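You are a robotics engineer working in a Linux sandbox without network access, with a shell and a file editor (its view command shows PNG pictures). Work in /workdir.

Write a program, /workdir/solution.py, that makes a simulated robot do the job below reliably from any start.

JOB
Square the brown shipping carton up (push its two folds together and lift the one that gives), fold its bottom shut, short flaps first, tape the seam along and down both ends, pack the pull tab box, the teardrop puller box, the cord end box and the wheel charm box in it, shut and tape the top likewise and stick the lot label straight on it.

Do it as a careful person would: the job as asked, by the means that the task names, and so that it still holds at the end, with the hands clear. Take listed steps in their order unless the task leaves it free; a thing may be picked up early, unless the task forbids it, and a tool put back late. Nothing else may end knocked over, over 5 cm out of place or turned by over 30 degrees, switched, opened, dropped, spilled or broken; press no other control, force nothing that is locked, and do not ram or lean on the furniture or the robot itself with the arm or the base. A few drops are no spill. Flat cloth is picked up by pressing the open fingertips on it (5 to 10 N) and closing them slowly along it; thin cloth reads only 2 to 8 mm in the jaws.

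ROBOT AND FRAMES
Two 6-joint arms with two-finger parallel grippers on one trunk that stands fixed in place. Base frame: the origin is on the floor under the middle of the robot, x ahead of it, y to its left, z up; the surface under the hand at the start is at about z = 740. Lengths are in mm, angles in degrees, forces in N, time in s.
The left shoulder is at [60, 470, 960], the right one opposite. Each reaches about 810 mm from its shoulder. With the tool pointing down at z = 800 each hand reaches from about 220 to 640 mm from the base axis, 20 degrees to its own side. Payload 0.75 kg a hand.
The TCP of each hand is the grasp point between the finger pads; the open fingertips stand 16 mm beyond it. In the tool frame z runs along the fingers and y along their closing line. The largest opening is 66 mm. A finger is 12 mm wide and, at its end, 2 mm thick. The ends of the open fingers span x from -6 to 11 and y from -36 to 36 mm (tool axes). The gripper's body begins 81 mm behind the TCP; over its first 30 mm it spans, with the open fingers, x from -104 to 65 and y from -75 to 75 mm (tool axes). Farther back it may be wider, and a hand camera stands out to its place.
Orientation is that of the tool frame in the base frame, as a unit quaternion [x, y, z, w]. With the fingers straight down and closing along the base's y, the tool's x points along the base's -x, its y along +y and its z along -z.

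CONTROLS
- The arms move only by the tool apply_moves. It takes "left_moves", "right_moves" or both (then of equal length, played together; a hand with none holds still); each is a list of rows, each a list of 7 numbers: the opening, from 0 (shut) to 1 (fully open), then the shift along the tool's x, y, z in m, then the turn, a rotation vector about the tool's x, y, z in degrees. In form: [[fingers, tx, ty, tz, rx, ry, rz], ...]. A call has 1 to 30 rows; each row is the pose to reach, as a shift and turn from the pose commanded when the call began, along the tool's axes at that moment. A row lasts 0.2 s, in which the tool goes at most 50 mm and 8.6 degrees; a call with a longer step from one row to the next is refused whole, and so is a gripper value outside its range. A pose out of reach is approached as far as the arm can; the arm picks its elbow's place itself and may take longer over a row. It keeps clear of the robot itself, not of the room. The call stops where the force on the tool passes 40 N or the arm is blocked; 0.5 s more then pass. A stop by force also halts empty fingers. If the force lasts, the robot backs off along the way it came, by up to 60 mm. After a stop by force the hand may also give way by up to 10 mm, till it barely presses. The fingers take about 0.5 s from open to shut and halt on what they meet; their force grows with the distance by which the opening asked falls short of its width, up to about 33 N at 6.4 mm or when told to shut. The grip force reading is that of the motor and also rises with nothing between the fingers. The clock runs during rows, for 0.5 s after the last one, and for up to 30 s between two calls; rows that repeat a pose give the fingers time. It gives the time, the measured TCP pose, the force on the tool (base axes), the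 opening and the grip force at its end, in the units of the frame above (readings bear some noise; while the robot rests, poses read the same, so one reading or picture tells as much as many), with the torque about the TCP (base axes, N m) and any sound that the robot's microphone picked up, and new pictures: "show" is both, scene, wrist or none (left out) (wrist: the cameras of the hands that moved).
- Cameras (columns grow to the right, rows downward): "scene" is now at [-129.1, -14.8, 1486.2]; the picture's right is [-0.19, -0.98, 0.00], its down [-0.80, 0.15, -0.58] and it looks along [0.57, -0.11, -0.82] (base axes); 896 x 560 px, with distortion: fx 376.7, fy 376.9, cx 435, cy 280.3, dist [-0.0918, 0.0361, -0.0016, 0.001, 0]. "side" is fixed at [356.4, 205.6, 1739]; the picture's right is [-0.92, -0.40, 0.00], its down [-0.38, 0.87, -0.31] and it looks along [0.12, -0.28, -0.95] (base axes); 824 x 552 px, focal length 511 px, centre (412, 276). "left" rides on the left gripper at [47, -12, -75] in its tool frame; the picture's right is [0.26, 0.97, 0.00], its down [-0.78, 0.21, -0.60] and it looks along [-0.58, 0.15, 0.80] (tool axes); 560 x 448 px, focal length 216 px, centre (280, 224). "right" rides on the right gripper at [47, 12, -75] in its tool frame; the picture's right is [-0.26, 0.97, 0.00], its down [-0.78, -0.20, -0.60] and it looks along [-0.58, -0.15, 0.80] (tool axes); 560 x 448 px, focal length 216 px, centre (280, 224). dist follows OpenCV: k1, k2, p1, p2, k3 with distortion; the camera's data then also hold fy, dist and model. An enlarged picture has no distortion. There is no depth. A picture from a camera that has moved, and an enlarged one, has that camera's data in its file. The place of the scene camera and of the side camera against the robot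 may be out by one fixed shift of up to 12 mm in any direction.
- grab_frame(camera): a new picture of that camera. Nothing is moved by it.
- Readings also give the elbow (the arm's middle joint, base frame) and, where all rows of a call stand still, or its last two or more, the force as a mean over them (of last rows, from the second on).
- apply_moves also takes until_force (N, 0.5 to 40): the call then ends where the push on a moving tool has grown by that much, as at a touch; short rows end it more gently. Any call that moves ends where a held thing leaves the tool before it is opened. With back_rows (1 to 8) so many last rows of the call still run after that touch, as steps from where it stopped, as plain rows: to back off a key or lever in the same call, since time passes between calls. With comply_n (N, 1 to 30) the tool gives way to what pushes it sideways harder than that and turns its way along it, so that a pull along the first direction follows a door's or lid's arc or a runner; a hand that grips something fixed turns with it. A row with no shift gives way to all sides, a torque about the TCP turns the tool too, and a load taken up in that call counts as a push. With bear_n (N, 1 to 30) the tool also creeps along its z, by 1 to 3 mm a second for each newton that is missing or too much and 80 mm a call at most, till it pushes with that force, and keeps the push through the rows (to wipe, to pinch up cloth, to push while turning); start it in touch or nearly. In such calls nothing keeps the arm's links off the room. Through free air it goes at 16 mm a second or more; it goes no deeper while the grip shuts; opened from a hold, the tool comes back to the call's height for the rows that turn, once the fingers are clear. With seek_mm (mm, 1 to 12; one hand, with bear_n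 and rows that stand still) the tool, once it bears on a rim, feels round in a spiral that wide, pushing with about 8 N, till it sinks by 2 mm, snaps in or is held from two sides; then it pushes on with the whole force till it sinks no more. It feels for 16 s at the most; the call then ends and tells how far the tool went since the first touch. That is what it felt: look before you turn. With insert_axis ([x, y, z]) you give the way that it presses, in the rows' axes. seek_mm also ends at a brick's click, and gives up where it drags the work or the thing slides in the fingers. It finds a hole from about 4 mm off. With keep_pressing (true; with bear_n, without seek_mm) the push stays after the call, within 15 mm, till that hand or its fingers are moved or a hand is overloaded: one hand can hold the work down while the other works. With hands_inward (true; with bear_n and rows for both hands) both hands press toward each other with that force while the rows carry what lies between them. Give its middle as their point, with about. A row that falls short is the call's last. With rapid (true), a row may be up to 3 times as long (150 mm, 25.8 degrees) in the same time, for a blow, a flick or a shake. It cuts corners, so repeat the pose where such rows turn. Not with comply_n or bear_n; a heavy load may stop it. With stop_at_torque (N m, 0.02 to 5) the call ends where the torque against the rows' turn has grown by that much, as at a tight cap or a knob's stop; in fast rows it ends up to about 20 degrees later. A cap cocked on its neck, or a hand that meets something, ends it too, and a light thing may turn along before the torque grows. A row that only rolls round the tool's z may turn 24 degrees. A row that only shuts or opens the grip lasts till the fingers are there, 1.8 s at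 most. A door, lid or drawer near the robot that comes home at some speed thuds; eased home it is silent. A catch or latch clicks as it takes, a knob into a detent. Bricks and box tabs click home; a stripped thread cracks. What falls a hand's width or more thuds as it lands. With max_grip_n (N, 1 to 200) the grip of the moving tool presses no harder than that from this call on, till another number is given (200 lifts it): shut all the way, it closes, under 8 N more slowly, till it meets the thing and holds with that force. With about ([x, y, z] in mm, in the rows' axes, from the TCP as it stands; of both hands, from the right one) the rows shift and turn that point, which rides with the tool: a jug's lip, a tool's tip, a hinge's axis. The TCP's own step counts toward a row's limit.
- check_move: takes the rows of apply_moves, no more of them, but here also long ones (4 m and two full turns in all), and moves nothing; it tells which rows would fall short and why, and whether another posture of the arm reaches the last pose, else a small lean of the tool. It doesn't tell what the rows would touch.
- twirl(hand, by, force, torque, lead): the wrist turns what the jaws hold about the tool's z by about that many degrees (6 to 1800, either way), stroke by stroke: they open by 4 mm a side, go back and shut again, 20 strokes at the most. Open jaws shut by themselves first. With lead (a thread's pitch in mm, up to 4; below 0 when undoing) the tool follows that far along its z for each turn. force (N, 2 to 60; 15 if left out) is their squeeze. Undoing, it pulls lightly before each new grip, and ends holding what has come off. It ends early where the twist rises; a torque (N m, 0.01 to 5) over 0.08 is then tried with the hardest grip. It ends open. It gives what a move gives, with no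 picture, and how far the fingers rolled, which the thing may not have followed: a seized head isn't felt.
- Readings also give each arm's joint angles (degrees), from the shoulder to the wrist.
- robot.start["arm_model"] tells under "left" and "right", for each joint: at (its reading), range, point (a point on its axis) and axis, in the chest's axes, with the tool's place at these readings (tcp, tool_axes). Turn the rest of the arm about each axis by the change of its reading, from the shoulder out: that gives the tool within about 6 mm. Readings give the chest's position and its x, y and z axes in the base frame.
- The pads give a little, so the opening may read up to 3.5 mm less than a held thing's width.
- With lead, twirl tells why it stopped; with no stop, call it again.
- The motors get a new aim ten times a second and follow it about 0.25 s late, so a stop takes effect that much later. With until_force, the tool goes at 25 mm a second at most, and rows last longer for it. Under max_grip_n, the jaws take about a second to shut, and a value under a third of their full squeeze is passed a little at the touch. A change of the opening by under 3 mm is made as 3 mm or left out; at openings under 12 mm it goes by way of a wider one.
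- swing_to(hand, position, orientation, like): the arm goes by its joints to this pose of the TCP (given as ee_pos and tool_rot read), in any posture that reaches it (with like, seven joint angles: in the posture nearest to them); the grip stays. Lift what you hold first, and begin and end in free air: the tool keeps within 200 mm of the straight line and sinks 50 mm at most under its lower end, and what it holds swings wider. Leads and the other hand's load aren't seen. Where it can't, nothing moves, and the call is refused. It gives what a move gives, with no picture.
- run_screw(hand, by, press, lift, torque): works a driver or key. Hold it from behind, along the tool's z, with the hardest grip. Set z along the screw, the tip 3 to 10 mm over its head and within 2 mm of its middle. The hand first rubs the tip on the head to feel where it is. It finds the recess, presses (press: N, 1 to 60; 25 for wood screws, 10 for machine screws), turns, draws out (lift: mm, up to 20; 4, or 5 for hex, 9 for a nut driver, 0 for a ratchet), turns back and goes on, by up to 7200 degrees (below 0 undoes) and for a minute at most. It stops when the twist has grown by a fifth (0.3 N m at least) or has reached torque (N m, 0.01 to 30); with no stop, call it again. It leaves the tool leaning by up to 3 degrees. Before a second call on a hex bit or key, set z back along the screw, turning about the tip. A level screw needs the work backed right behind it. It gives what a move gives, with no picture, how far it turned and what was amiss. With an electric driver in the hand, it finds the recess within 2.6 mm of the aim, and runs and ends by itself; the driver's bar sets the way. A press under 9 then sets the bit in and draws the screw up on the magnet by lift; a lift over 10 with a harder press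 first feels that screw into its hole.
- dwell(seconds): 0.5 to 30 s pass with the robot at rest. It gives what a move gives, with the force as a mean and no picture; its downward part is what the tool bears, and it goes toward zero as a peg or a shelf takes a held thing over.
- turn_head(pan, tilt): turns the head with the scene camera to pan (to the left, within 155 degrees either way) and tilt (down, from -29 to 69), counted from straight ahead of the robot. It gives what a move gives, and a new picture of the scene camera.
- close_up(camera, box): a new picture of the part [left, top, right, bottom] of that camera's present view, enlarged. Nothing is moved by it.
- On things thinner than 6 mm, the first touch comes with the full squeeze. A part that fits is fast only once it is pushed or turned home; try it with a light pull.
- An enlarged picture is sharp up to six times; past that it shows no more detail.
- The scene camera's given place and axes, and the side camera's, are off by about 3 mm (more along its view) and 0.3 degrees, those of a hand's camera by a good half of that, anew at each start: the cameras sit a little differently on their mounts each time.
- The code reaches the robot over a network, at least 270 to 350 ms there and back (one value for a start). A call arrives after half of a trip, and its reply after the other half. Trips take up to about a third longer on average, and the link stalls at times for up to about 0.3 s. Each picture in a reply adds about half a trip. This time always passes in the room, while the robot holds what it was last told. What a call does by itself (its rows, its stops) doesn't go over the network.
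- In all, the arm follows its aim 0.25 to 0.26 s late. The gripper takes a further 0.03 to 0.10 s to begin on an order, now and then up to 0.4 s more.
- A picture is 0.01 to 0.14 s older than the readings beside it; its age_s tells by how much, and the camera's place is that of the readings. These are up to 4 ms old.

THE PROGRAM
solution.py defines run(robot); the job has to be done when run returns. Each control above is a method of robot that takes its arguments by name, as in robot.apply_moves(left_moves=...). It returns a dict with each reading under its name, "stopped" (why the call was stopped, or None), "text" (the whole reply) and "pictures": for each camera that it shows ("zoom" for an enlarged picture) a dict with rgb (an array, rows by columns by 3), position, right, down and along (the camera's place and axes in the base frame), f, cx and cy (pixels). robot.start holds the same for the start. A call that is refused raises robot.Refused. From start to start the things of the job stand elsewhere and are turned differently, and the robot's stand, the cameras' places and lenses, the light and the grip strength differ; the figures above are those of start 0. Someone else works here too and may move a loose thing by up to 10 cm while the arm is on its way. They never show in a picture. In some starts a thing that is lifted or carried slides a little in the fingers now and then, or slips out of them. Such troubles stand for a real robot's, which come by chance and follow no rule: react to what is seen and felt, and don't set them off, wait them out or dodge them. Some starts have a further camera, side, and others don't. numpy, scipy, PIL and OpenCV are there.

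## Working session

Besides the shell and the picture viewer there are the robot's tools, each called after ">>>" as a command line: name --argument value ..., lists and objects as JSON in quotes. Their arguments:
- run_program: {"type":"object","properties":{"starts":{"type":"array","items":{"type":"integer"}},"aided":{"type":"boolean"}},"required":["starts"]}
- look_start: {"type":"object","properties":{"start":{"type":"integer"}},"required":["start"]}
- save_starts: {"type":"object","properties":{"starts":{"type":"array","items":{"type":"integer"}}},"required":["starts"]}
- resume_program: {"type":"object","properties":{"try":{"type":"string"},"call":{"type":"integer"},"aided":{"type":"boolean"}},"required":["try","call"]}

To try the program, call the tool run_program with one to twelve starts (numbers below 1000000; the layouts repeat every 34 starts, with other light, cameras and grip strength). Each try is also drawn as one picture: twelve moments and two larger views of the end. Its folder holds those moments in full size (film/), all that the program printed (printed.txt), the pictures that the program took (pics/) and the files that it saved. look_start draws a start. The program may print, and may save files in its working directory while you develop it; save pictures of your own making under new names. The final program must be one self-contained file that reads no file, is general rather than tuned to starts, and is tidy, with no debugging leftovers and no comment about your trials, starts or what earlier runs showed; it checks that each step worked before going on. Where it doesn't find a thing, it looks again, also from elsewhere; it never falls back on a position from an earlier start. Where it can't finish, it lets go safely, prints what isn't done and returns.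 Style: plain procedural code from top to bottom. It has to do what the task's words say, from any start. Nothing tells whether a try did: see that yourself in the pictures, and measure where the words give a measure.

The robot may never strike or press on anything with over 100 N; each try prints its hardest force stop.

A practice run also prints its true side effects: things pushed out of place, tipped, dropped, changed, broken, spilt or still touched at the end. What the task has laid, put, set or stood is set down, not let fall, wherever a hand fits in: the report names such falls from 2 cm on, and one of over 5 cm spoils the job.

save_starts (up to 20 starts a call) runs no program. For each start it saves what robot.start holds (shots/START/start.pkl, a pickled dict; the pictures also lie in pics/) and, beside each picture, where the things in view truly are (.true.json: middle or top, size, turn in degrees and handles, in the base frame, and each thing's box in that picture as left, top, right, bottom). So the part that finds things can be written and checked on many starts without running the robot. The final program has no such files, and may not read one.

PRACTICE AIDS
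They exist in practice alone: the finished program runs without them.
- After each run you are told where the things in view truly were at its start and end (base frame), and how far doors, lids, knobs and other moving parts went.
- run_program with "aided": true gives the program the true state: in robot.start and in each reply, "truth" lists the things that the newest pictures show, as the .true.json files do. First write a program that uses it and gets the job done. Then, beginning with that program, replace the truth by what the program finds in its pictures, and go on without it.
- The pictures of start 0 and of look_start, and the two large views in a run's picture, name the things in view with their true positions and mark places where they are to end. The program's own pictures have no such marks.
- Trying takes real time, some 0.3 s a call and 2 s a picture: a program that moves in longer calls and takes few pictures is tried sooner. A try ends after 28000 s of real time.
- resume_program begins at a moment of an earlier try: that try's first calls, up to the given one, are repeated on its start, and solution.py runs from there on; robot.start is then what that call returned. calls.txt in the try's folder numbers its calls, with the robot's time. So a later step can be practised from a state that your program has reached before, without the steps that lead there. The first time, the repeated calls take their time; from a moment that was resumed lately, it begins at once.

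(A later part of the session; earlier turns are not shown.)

View /workdir/v/ends.png

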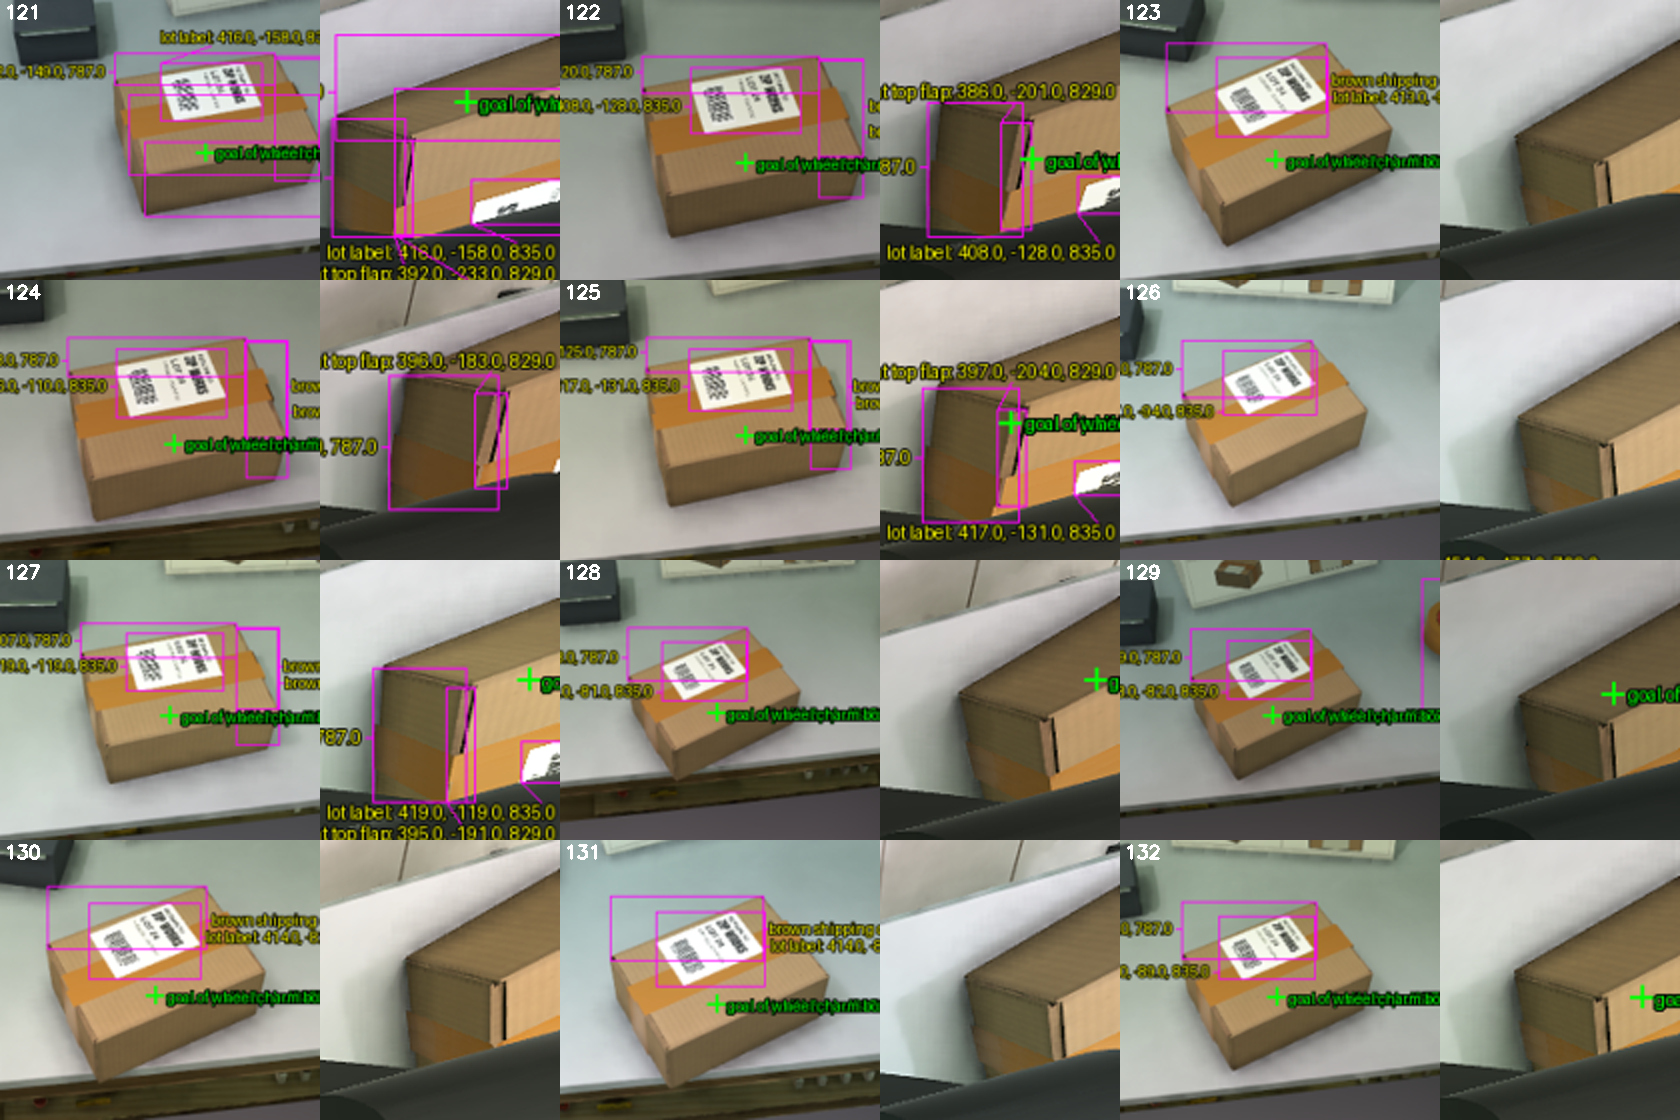

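```bash
cd /workdir && sed -n 120,700p solution.py
```

```text
    wrist = p - 200 * R[:, 2] - arm[h]['shoulder']
    waist = np.degrees(np.arctan2(wrist[1], wrist[0])) * arm[h]['axes'][0][2]
    found = [inverse(h, p, R, vec(waist, 15, 90, forearm, 60, roll)) for forearm in (0, -100, 100) for roll in (0, -120, 120)]
    return min(found, key=lambda f: max(f[1], .5) + 5 * (f[0][4] < 0))[0]


def weight_torque(p, R, points, lines):
    torque = np.cross(lines, p - 120 * R[:, 2] - points)[:, 2] * .012
    torque[:3] += np.cross(lines, (points[2] + points[4]) / 2 - points)[:3, 2] * .01
    torque[1] += np.cross(lines[1], points[2] - points[1])[2] * .008
    return torque


def command_for(h, p, R, push):
    """The pose to command so that the soft arm gets to (p, R) and pushes there with that force."""
    a = arm[h]
    q, _ = inverse(h, p, R, a['q'])
    a['side'] = np.clip(a['side'] + (q - a['q']) / .08, -1, 1)
    a['trim'] *= np.exp(-np.abs(q - a['q']).max() / 40)
    a['q'] = q
    p0, R0, points, lines = forward(h, q)
    weight = weight_torque(p0, R0, points, lines)
    torque = np.cross(lines, p0 + R0 @ a['contact'] - points) @ push / 1000
    torque += np.cross(lines, p0 + R0 @ a['load_at'] - points)[:, 2] * a['load'] / 1000
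    lead = DROOP * weight + a['side'] * (FRICTION + FRICTION_PER_LOAD * np.abs(weight))
    p1, R1, _, _ = forward(h, q - a['offset'] + lead + a['trim'] + np.degrees(torque / STIFFNESS))
    p, R = p + p1 - p0 - a['shift'], R1 @ R0.T @ R
    stretch = p - 200 * R[:, 2] - a['shoulder']
    return p - stretch * max(0, 1 - FULL_STRETCH / np.linalg.norm(stretch)), R


def take_readings(reply):
    """Notes a reply; the hands' poses are corrected by the joints' offsets and the arm's shift."""
    latest.clear()
    latest.update(reply)
    for h in HANDS:
        a = arm[h]
        a['read'] = vec(reply[h + '_ee_pos']), Rotation.from_quat(reply[h + '_tool_rot']).as_matrix()
        q = vec(reply[h + '_joint angles'])[JOINTS]
        (p0, R0, _, _), (p1, R1, _, _) = forward(h, q), forward(h, q + a['offset'])
        a.update(at=a['read'][0] + p1 - p0 + a['shift'], facing=R1 @ R0.T @ a['read'][1], angles=q + a['offset'],
                 force=vec(reply[h + '_wrist_force']), width=reply[h + '_gripper_width'])
    return reply


def adopt(h):
    """Plan on from where the hand is read to be."""
    a = arm[h]
    a.update(p=a['at'].copy(), R=a['facing'].copy(), q=a['angles'].copy(), push=np.zeros(3),
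             side=np.zeros(6), trim=np.zeros(6))


def restart(h):
    """Commands the pose where the hand is, so that the commanded pose is known again."""
    a = arm[h]
    for _ in range(3):
        adopt(h)
        p, R = a['sent'] = command_for(h, a['p'], a['R'], a['push'])
        try:
            take_readings(bot.swing_to(hand=h, position=p.tolist(), orientation=Rotation.from_matrix(R).as_quat().tolist(),
                                       like=list(map(float, latest[h + '_joint angles']))))
        except bot.Refused:
            break
        if not latest['stopped']:
            return
    a['sent'] = a['read']


def start_arms(robot):
    global bot
    bot = robot
    for h in HANDS:
        m = robot.start['arm_model'][h]
        pick = lambda key: vec([m[key][j] for j in JOINTS])
        lines = vec([unit(u) for u in pick('axis')])
        arm[h] = dict(chest=vec(robot.start['chest position']), points=pick('point'), axes=lines, zero=pick('at'),
                      cross=[np.cross(np.eye(3), u) for u in lines], range=pick('range').T, tcp=vec(m['tcp']),
                      tool=vec(m['tool_axes']).T, contact=vec(2.5, 0, 16), load=0.0, load_at=np.zeros(3),
                      offset=np.zeros(6), shift=np.zeros(3), holds=None, stiff_to=0,
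                      g=min(1.0, robot.start[h + '_gripper_width'] / 66))
        arm[h]['shoulder'] = arm[h]['chest'] + arm[h]['points'][1]
    take_readings(robot.start)


def to(p=None, R=None, g=None, push=None):
    """A way point: place of the hand's contact point, orientation, opening and push. None keeps each as it is."""
    return p, R, g, push


def via(h, p, R, g=None):
    """Way points for a straight line on which the wrist's joints turn evenly."""
    a = arm[h]
    start, turn = aim(h), posture(h, vec(p) - R @ a['contact'], R) - a['q']
    parts, ways = int(max(np.abs(turn).max() / 15, np.linalg.norm(p - start) / 45)) + 1, []
    for f in np.arange(1, parts) / parts:
        q = a['q'] + turn * f
        for _ in range(5):
            place, facing, points, lines = forward(h, q)
            place = place + facing @ a['contact']
            q[:3] += np.degrees(np.linalg.solve(np.cross(lines[:3], place - points[:3]).T, between(start, p, f) - place)).clip(-15, 15)
            q[2] = max(q[2], 45)
        ways.append(to(place, facing, g))
    return ways + [to(p, R, g)]


def aim(h):
    """Where the hand's contact point is meant to be."""
    return arm[h]['p'] + arm[h]['R'] @ arm[h]['contact']


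def point(h):
    """Where the hand's contact point is read to be."""
    return arm[h]['at'] + arm[h]['facing'] @ arm[h]['contact']


def rows_needed(h, start, end):
    """The rows that a step takes. A stretched arm goes slowly, or its joints' friction would read as a collision."""
    was, now = (np.linalg.norm(pose[0] - 200 * pose[1][:, 2] - arm[h]['shoulder']) for pose in (start, end))
    return max(np.linalg.norm(end[0] - start[0]) / 48, np.linalg.norm(rotvec(start[1].T @ end[1])) / 8.4,
               abs(was - now) / np.interp(max(was, now), [490, 525, 550, 563, 580], [50, 20, 7, 3, 2]))


def stairs(h, start, row):
    """The rows for a row. An arm that has proved stiff bends shoulder and elbow in turn, so that their frictions don't add up."""
    a = arm[h]
    if not a['stiff_to']:
        return [row]
    q0, q1 = (inverse(h, *pose[:2], a['angles'])[0] for pose in (start, row))
    if q0[2] > a['stiff_to'] or q1[2] < q0[2] + .05:
        return [row]
    count = int(q1[2] - q0[2]) + 1
    eased = vec(0, 0, (q0[2] - q1[2]) / count - .4, 0, 0, 0), vec(0, .7 * np.sign(q0[1] - q1[1]), 0, 0, 0, 0)
    return [forward(h, between(q0, q1, (k + 1) / count) + ease)[:2] + row[2:] for k in range(count) for ease in eased for _ in range(2)]


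def send(rows, again=3, **options):
    """Plays rows of commanded poses, {hand: [(p, R, g)]}. It goes on after a stop that only a flap or a stretched arm causes."""
    fine = {h: [] for h in rows}
    before = {h: arm[h]['sent'] for h in rows}
    for i in range(len(next(iter(rows.values())))):
        parts = int(max(rows_needed(h, before[h], rows[h][i]) for h in rows)) + 1
        for left in range(parts, 0, -1):
            steps = {}
            for h in rows:
                (p0, R0), (p, R, g) = before[h], rows[h][i]
                before[h] = p0 + (p - p0) / left, R0 @ rot(rotvec(R0.T @ R) / left)
                steps[h] = stairs(h, (p0, R0), before[h] + (g,))
            for h in rows:
                fine[h] += steps[h] + steps[h][-1:] * (max(map(len, steps.values())) - len(steps[h]))
    count = len(next(iter(fine.values())))
    for i in range(0, count, 30):
        moves = {}
        for h in fine:
            p0, R0 = arm[h]['sent']
            moves[h + '_moves'] = [list(map(float, np.r_[g, R0.T @ (p - p0) / 1000, rotvec(R0.T @ R)]))
                                   for p, R, g in fine[h][i:i + 30]]
            arm[h]['sent'] = fine[h][min(i + 30, count) - 1][:2]
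        why = take_readings(bot.apply_moves(**moves, **options))['stopped']
        if not why and 'out of reach' not in latest['text']:
            continue
        plans = {h: dict(arm[h]) for h in HANDS}
        for h in HANDS:
            restart(h)
        stop = re.search(r'row (\d+) \((\w+) hand', why or '')
        require(stop, why or 'a pose was out of reach')
        a = arm[stop.group(2)]
        if 'left the tool' in why and a['holds']:
            lost = a['holds']
            a.update(holds=None, load=0.0)
            raise Trouble(f'the {lost} slipped out of the hand')
        require(again and ('left the tool' in why or re.search('limit at 4[01] N', why) and a['angles'][2] < 92), why)
        if 'limit' in why:
            a['stiff_to'] = max(a['stiff_to'], min(a['angles'][2] + 12, 90))
        done = i + int(stop.group(1)) - 1
        remaining = {h: fine[h][done:] if h in fine else [plans[h]['sent'] + (plans[h]['g'],)] * (count - done) for h in HANDS}
        for h in HANDS:
            arm[h].update({key: plans[h][key] for key in ('p', 'R', 'q', 'push', 'side', 'trim')})
        return send(remaining, again - 1, **options)


def move(left=None, right=None, step=35, turn=7, **options):
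    """Takes the hands through their way points, leg by leg together; step and turn are per row."""
    ways = {h: w if isinstance(w, list) else [w] for h, w in zip(HANDS, (left, right)) if w is not None}
    rows = {h: [] for h in ways}
    for i in range(max(map(len, ways.values()))):
        legs, count = {}, 1
        for h in ways:
            a = arm[h]
            p, R, g, push = ways[h][i] if i < len(ways[h]) else to()
            shift = np.zeros(3) if p is None else vec(p) - aim(h)
            spin = np.zeros(3) if R is None else rotvec(a['R'].T @ R)
            more = np.zeros(3) if push is None else vec(push) - a['push']
            a['g'] = a['g'] if g is None else g
            legs[h] = aim(h), shift, a['R'], spin, a['push'], more
            count = max(count, np.linalg.norm(shift) / step, np.linalg.norm(spin) / turn, np.linalg.norm(more) / 4)
        count = int(np.ceil(count - 1e-6))
        for h, (p, shift, R, spin, push, more) in legs.items():
            a = arm[h]
            for f in np.arange(1, count + 1) / count:
                a['R'] = R @ rot(spin * f)
                a['p'] = p + shift * f - a['R'] @ a['contact']
                a['push'] = push + more * f
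                rows[h].append(command_for(h, a['p'], a['R'], a['push']) + (a['g'],))
    return send(rows, **options)


def go(h, ways, **options):
    return move(**{h: ways}, **options)


def settle(*hands, within=1.0, tries=3):
    """Trims the commands of free hands until the readings agree with the plan."""
    for _ in range(tries):
        off = [h for h in hands if np.linalg.norm(point(h) - aim(h)) > within]
        if not off:
            break
        for h in off:
            a = arm[h]
            points, lines = forward(h, a['angles'])[2:]
            miss, _ = joint_step((a['at'], a['facing'], points, lines), a['p'], a['R'])
            way = np.where(np.abs(miss) > .05, np.sign(miss), a['side'])
            a['trim'] += np.clip(miss * np.where(way * a['side'] > .5, 1, .4), -3, 3)
            a['side'] = way
        move(**{h: [to(), to()] for h in off})


def give(h, direction):
    """Millimetres that the hand's contact point yields per newton along a direction."""
    p, R, points, lines = forward(h, arm[h]['q'])
    lever = np.cross(lines, p + R @ arm[h]['contact'] - points) @ direction
    return np.sum(lever ** 2 / STIFFNESS) / 1000


def feel(ways, reach=40, hold=3, firm=4.5):
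    """Steps the hands on, {hand: direction}, until each meets something; it then rests there with a light push."""
    todo, gone, free = list(ways), dict.fromkeys(ways, 0), {}
    while todo and min(gone[h] for h in todo) < reach:
        steps = {h: np.clip(6 * give(h, ways[h]), 3, 8) for h in todo}
        move(**{h: to(aim(h) + steps[h] * ways[h]) for h in todo}, step=8)
        for h in list(todo):
            gone[h] += steps[h]
            force = -arm[h]['force'] @ ways[h]
            free[h] = min(free.get(h, 7), force) if h in free else np.clip(force, 2, 7)
            short = lag(h) @ ways[h]
            if force > max(free[h], 2) + firm and short > 0:
                todo.remove(h)
                arm[h]['p'] = arm[h]['p'] - short * ways[h]
                arm[h]['q'] = inverse(h, arm[h]['p'], arm[h]['R'], arm[h]['q'])[0]
                arm[h]['push'] = hold * ways[h]
    move(**{h: to() for h in ways})
    return not todo


def require(condition, otherwise):
    if not condition:
        raise Trouble(otherwise)


def lag(h):
    """How far the hand's contact point is held back from its aim."""
    return aim(h) - point(h)


def heard(sound):
    return re.search(rf'heard:.*\b{sound}\b', latest['text']) is not None


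# ---------------------------------------------------------------- pictures

eyes = {}


def mount_eye(camera, picture):
    """Notes a camera's lens and its place: on its hand, or in the base frame for the scene camera."""
    p, R = arm[camera]['read'] if camera in arm else (np.zeros(3), np.eye(3))
    eyes[camera] = dict(camera=camera, position=R.T @ (vec(picture['position']) - p), f=picture['f'],
                        axes=R.T @ np.column_stack([picture[k] for k in ('right', 'down', 'along')]),
                        centre=vec(picture['cx'], picture['cy']), size=vec(picture['rgb'].shape[1::-1]))


def project(view, points):
    local = (vec(points) - view['position']) @ view['axes']
    return local[:, :2] / np.maximum(local[:, 2:], 20) * view['f'] + view['centre']


def sample(view, image, points):
    """What an image of this view holds where these points show."""
    columns, rows = np.clip(project(view, points).astype(int), 0, vec(image.shape[::-1]).astype(int) - 1).T
    return image[rows, columns]


def cast(view, pixels, z):
    """Where the lines of sight through these pixels meet the level z."""
    rays = np.column_stack([(pixels - view['centre']) / view['f'], np.ones(len(pixels))]) @ view['axes'].T
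    return view['position'] + rays * ((z - view['position'][2]) / np.minimum(rays[:, 2], -.01))[:, None]


def look(camera, points, margin=25):
    """An enlarged picture round these points (margin in mm), with its hues and the camera's true pose."""
    view = dict(eyes[camera])
    if camera in arm:
        p, R = arm[camera]['at'], arm[camera]['facing']
        view.update(position=p + R @ view['position'], axes=R @ view['axes'])
    pixels = project(view, points)
    margin *= view['f'] / np.linalg.norm(np.mean(points, 0) - view['position'])
    box = np.r_[np.clip(pixels.min(0) - margin, 0, view['size'] - 40), np.clip(pixels.max(0) + margin, 40, view['size'])]
    return develop(view, bot.close_up(camera=camera, box=[int(v) for v in box])['pictures']['zoom'])


def develop(view, picture):
    rgb = cv2.GaussianBlur(picture['rgb'].astype(np.float32), (0, 0), 1) + 4
    r, g, b = np.moveaxis(rgb, 2, 0)
    view.update(f=picture['f'], centre=vec(picture['cx'], picture['cy']), red=np.log(r / g), warm=np.log(g / b),
                light=rgb.mean(2), brown=r - b, white=np.log(b))
    return view


def hue(view, name):
    """The pixels that show card (taped or not), or one of the plain colours."""
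    red, warm, light = view['red'], view['warm'], view['light']
    return {'card': (red > .04) & (red < .6) & (warm > .2) & (red < warm + .05) & (light > 35),
            'orange': (red > .2) & (warm > .62) & (red < warm - .2),
            'yellow': (red > -.08) & (red < .27) & (warm > .72),
            'green': (red < -.4) & (warm > .2),
            'red': (red > .55) & (warm < .5),
            'pink': (red > .2) & (red > warm + .1) & (light > 22)}[name]


def morph(mask, how, size):
    return cv2.morphologyEx(mask.astype(np.uint8), how, cv2.getStructuringElement(cv2.MORPH_ELLIPSE, (int(size) | 1,) * 2)) > 0


def block(xs, ys, zs):
    return vec([(x, y, z) for x in xs for y in ys for z in zs])


def disc(x, y, radius, zs):
    return vec([(x + radius * cosd(a), y + radius * sind(a), z) for a in range(0, 360, 15) for z in zs])


def at(pose, points):
    """Points shifted and turned by a pose (x, y, yaw)."""
    return vec(points) @ rz(pose[2]).T + [pose[0], pose[1], 0]


def placed(pose, parts):
    return [at(pose, part) for part in parts]


def cover(view, parts):
    """The pixels that these convex parts would cover."""
    mask = np.zeros(view['light'].shape, np.uint8)
    for part in parts:
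        cv2.fillConvexPoly(mask, cv2.convexHull(np.clip(project(view, part), -5000, 5000).astype(np.int32)), 1)
    return mask > 0


def outlines(mask, least=150):
    """The outlines of a mask's patches, largest first."""
    tidy = morph(morph(mask, cv2.MORPH_OPEN, 3), cv2.MORPH_CLOSE, 5)
    found = cv2.findContours(tidy.astype(np.uint8), cv2.RETR_EXTERNAL, cv2.CHAIN_APPROX_NONE)[0]
    return [c[:, 0] for c in sorted(found, key=cv2.contourArea, reverse=True) if cv2.contourArea(c) > least]


def patches(view, mask, z):
    """The mask's patches as rectangles on the level z: (x, y, yaw of the long side, length, width)."""
    found = []
    for line in outlines(mask):
        centre, sides, yaw = cv2.minAreaRect(cast(view, line + .5, z)[:, :2].astype(np.float32))
        found.append(vec(*centre, yaw + 90 * (sides[0] < sides[1]), max(sides), min(sides)))
    return found


def rim(view, mask, parts):
    """Edge pixels of the mask's patches that lie mostly on these parts, without those next to the dark robot."""
    expected = cover(view, parts)
    found = [np.zeros((0, 2), int)]
    if (mask & expected).sum() > 200:
        hidden = morph(~mask & (view['light'] < .62 * np.median(view['light'][mask & expected])), cv2.MORPH_OPEN, 13)
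        hidden = morph(hidden, cv2.MORPH_DILATE, 11)
        hidden[:3], hidden[-3:], hidden[:, :3], hidden[:, -3:] = True, True, True, True
        for line in outlines(mask):
            patch = cv2.fillPoly(np.zeros(mask.shape, np.uint8), [line], 1) > 0
            if (patch & expected).sum() > .35 * min(patch.sum(), expected.sum()):
                found.append(line[~hidden[line[:, 1], line[:, 0]]])
    return np.vstack(found)[::4] + .5


def gaps(view, edge, parts):
    """How far (about in mm) each edge pixel lies outside the silhouette of these convex parts."""
    each = []
    for part in parts:
        pixels = project(view, part)
        hull = pixels[cv2.convexHull(pixels.astype(np.float32), returnPoints=False)[:, 0]]
        normal = (np.roll(hull, -1, 0) - hull)[:, ::-1] * [1, -1]
        normal /= np.linalg.norm(normal, axis=1, keepdims=True) + 1e-9
        each.append((edge @ normal.T - (hull * normal).sum(1)).max(1))
    return (np.min(each, 0) + .5) * np.linalg.norm(parts[0][0] - view['position']) / view['f']


def fit(misses, guess, spread, scales=(20, 12, 12, 8, 6, 4, 3, 2, 2, 1.5, 1, 1, 1, 1)):
    """Least squares that heeds outliers less and less, and stays within about spread of the guess."""
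    x, spread = vec(guess), vec(spread)
    for scale in scales:
        r = misses(x)
        J = np.column_stack([(misses(x + d) - r) * 1000 for d in np.eye(len(x)) / 1000])
        weight = .12 / (scale ** 2 + r ** 2)
        x = x - np.linalg.solve(J.T @ (J * weight[:, None]) + np.diag(spread ** -2), J.T @ (weight * r) + (x - guess) / spread ** 2)
    return x


def overhead(view, image, pose, z, radius, scale):
    """The image as seen from above on the level z: a square round the pose, with its columns along the pose's x."""
    lens = vec([view['f'], 0, view['centre'][0] - .5], [0, view['f'], view['centre'][1] - .5], [0, 0, 1])
    plane = np.column_stack([scale * rz(pose[2])[:, :2], at(pose, [-radius, -radius, z]) - view['position']])
    return cv2.warpPerspective(image.astype(np.float32), lens @ view['axes'].T @ plane, (int(2 * radius / scale) + 1,) * 2,
                               flags=cv2.INTER_LINEAR | cv2.WARP_INVERSE_MAP, borderMode=cv2.BORDER_REPLICATE)


def bright_rectangle(view, image, size, z, near, reach, scale, yaws):
    """The pose within reach at which a level rectangle is brighter than its surroundings on all four sides, and how clearly."""
    soft = cv2.GaussianBlur(image.astype(np.float32), (0, 0), max(scale, 1) * view['f'] / np.linalg.norm(vec(*near[:2], z) - view['position']))
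    a, b = np.round(vec(size) / 2 / scale).astype(int)
    rim_width = max(a, b) + 2
    radius = reach + rim_width * scale
    best = None, -1
    for yaw in yaws:
        dy, dx = np.gradient(overhead(view, soft, (*near[:2], yaw), z, radius, scale), scale)
        steep = np.hypot(dx, dy) + .02 / scale
        ends, sides = cv2.blur(dx / steep, (1, 2 * b - 3)), cv2.blur(dy / steep, (2 * a - 3, 1))
        edges = vec([np.roll(ends, a, 1), -np.roll(ends, -a, 1), np.roll(sides, b, 0), -np.roll(sides, -b, 0)])
        score = (edges.min(0) + edges.mean(0) / 2)[rim_width:-rim_width, rim_width:-rim_width] / 1.5
        j, i = np.unravel_index(score.argmax(), score.shape)
        if score[j, i] > best[1]:
            best = vec(*at((*near[:2], yaw), [i * scale - reach, j * scale - reach, 0])[:2], yaw), score[j, i]
    return best


# ---------------------------------------------------------------- finding things

BOXES = {'pull tab box': 'yellow', 'teardrop puller box': 'green', 'cord end box': None, 'wheel charm box': 'red'}
BOX_HEIGHT, LABEL_LEVEL = 34, 815
RESTS = {'left': vec(240, 520, 1040), 'right': vec(240, -520, 1040)}

# The flat carton: x across its folds, y to the left; its upper layer bulges a little.
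FLAT_CARTON = [np.column_stack([part[:, :2], np.interp(part[:, 1], [-260, -40, 110], [751.2, 752, 744.2])]) for part in (
    block((-45.5, 45.5), (-260.7, -40, 110.5), [0]), block((-117.2, 117.2), (-257.3, -40, 106), [0]),
    block((-120.7, 120.7), (-257.3, -43), [0]))] + [block((-120.7, 120.7), (-107, 106), [743.6])]

# The red parts of the tape gun, x from its handle to its roller.
GUN_HUB, GUN_HANDLE = disc(37.5, 9, 36.5, [793]), block((-150, -22), (-28.3, -8.6), (754, 781))

seen = {}
site = {}


def square(near, reach):
    return block((near[0] - reach, near[0] + reach), (near[1] - reach, near[1] + reach), (TABLE, TABLE + 60))


def upper_side(yaw):
    return (yaw + 90) % 180 - 90


def card(view, parts):
    """The pixels of bare card, without the table's tint beside it."""
    mask = hue(view, 'card') & (view['warm'] < .62)
    inside = mask & cover(view, parts)
    return mask & (view['brown'] > .55 * np.median(view['brown'][inside])) if inside.any() else mask


def outline_pose(view, mask, parts_at, guess, spread):
    """The pose that puts the silhouette of parts_at(pose) on the mask's edge, and the share of the edge that agrees."""
    edge = rim(view, mask, parts_at(guess))
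    if len(edge) < 30:
        return guess, 0
    pose = fit(lambda x: gaps(view, edge, parts_at(x)), guess, spread)
    return pose, np.mean(np.abs(gaps(view, edge, parts_at(pose))) < 2.5)


def shifted(pose, x, y):
    return vec(*at(pose, [x, y, 0])[:2], pose[2])


def spot_flat_carton(view, near, reach):
    solid = morph(morph(hue(view, 'card') & (view['warm'] < .62), cv2.MORPH_CLOSE, 5), cv2.MORPH_OPEN, view['f'] / 25)
    guesses = [shifted((x, y, upper_side(yaw + 90)), 0, 75) for x, y, yaw, length, width in patches(view, solid, TABLE + 8)
               if 320 < length < 470 and 200 < width < 330]
    for guess in guesses + [near] * (len(near) == 3):
        mask = card(view, placed(guess, FLAT_CARTON))
        pose, share = outline_pose(view, mask, lambda x: placed(x, FLAT_CARTON), guess, [50, 50, 20])
        if share > .5:
            return pose


def spot_gun(view, near, reach):
    red = hue(view, 'red')
    found = patches(view, red, TABLE + 45)
    guesses = [shifted((*hub[:2], np.degrees(np.arctan2(*(hub - handle)[1::-1])) - 12), -38, -9)
               for hub in found if 55 < hub[4] <= hub[3] < 100
               for handle in found if 90 < handle[3] < 190 and handle[4] < 65 and 100 < np.linalg.norm(handle[:2] - hub[:2]) < 165]
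    for guess in guesses + [near] * (len(near) == 3):
        pose, share = outline_pose(view, red, lambda x: placed(x, [GUN_HUB, GUN_HANDLE]), guess, [30, 30, 15])
        if share > .5:
            return pose


def spot_rectangle(view, size, z, near, reach, yaws):
    pose, clear = bright_rectangle(view, view['white'], size, z, near, reach, 2, yaws)
    if clear > .4:
        pose, clear = bright_rectangle(view, view['white'], size, z, pose, 5, .5, pose[2] + np.arange(-4, 4.1, .5))
        return pose if clear > .4 else None


def spot_label(view, near, reach):
    return spot_rectangle(view, (114, 76), LABEL_LEVEL, near, reach, range(-60, 61, 4))


def spot_print(view, near):
    """The pose of the two lines of print on a box, which show from close by."""
    light = overhead(view, view['light'], near, TABLE + BOX_HEIGHT, 70, .5)
    ink = light < .72 * cv2.morphologyEx(light, cv2.MORPH_CLOSE, np.ones((9, 9)))
    _, parts, sizes, _ = cv2.connectedComponentsWithStats(ink.astype(np.uint8))
    letters = ((sizes[:, 2:4].max(1) < 60) & (sizes[:, 2:4].min(1) > 1))[parts]
    for line in outlines(cv2.morphologyEx(letters.astype(np.uint8), cv2.MORPH_CLOSE, np.ones((25, 25)))):
        centre, sides, yaw = cv2.minAreaRect(np.float32(line / 2 - 70))
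        if 61 < max(sides) < 72 and 22.5 < min(sides) < 28 and np.hypot(*centre) < 25:
            return shifted(near, *centre) + [0, 0, upper_side(yaw + 90 * (sides[0] < sides[1]))]


def spot_box(view, near, reach, colour):
    """A coloured box is told by its colour and placed by its label; the white one by its top, its label or its print."""
    if colour:
        tries = [((77, 39), patch, 24) for patch in patches(view, hue(view, colour), TABLE + 22)
                 if 70 < patch[3] < 140 and (15 if view['camera'] in arm else 40) < patch[4] < 110]
    else:
        tries = [((90, 52), near, reach), ((77, 39), near, reach)]
        coloured = [cv2.convexHull(line) for other in filter(None, BOXES.values()) for line in outlines(hue(view, other))]
        cv2.fillPoly(view['white'], [hull for hull in coloured if len(view['white']) ** 2 / 4 > cv2.contourArea(hull)], 3.5)
        stroke = 4 * view['f'] / np.linalg.norm(vec(*near[:2], TABLE) - view['position'])
        view['white'] = cv2.morphologyEx(view['white'], cv2.MORPH_CLOSE, np.ones((int(stroke) | 1,) * 2))
    for size, place, reach in tries:
        pose = spot_rectangle(view, size, TABLE + BOX_HEIGHT, place, reach, range(0, 180, 4))
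        if pose is not None:
            return pose
    if not colour and len(near) == 3:
        return spot_print(view, near)


# For each thing: how to spot it, its radius, and the middle and reach of the part of the table where it belongs.
THINGS = {'flat carton': (spot_flat_carton, 290, (450, -150), 200), 'tape gun': (spot_gun, 190, (480, -500), 200),
          'label': (spot_label, 80, (600, 120), 240),
          **{name: (partial(spot_box, colour=colour), 65, (420, 200), 300) for name, colour in BOXES.items()}}


def rest(*hands):
    """Takes these hands up and aside, out of the scene camera's view."""
    hands = [h for h in hands if np.linalg.norm(aim(h) - RESTS[h]) > 30]
    if hands:
        move(**{h: [to(vec(*aim(h)[:2], max(aim(h)[2], 1000)))] for h in hands})
        move(**{h: via(h, RESTS[h], DOWN) for h in hands})
    for h in hands:
        if np.linalg.norm(lag(h)) > 7:
            restart(h)


def gaze(h, p, target, roll=0):
    """Way points that take a hand to p with its camera on the target."""
    return via(h, p, axes(target - p, np.cross(UP, p - arm[h]['shoulder'])) @ rz(roll) @ ry(22)) + [to()]


def glance(name, camera, near):
    """The pose of a thing in a close view of the place near, or None."""
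    spot, radius = THINGS[name][:2]
    return None if near is None else spot(look(camera, square(near, radius), 10), near, 16)


def find(name, hand=None):
    """The pose (x, y, yaw) of a thing on the table: where it was, elsewhere, with the arms out of the way, or from a hand."""
    spot, radius, home, reach = THINGS[name]
    free = [h for h in HANDS if not arm[h]['holds'] and not arm[h]['push'].any()]
```

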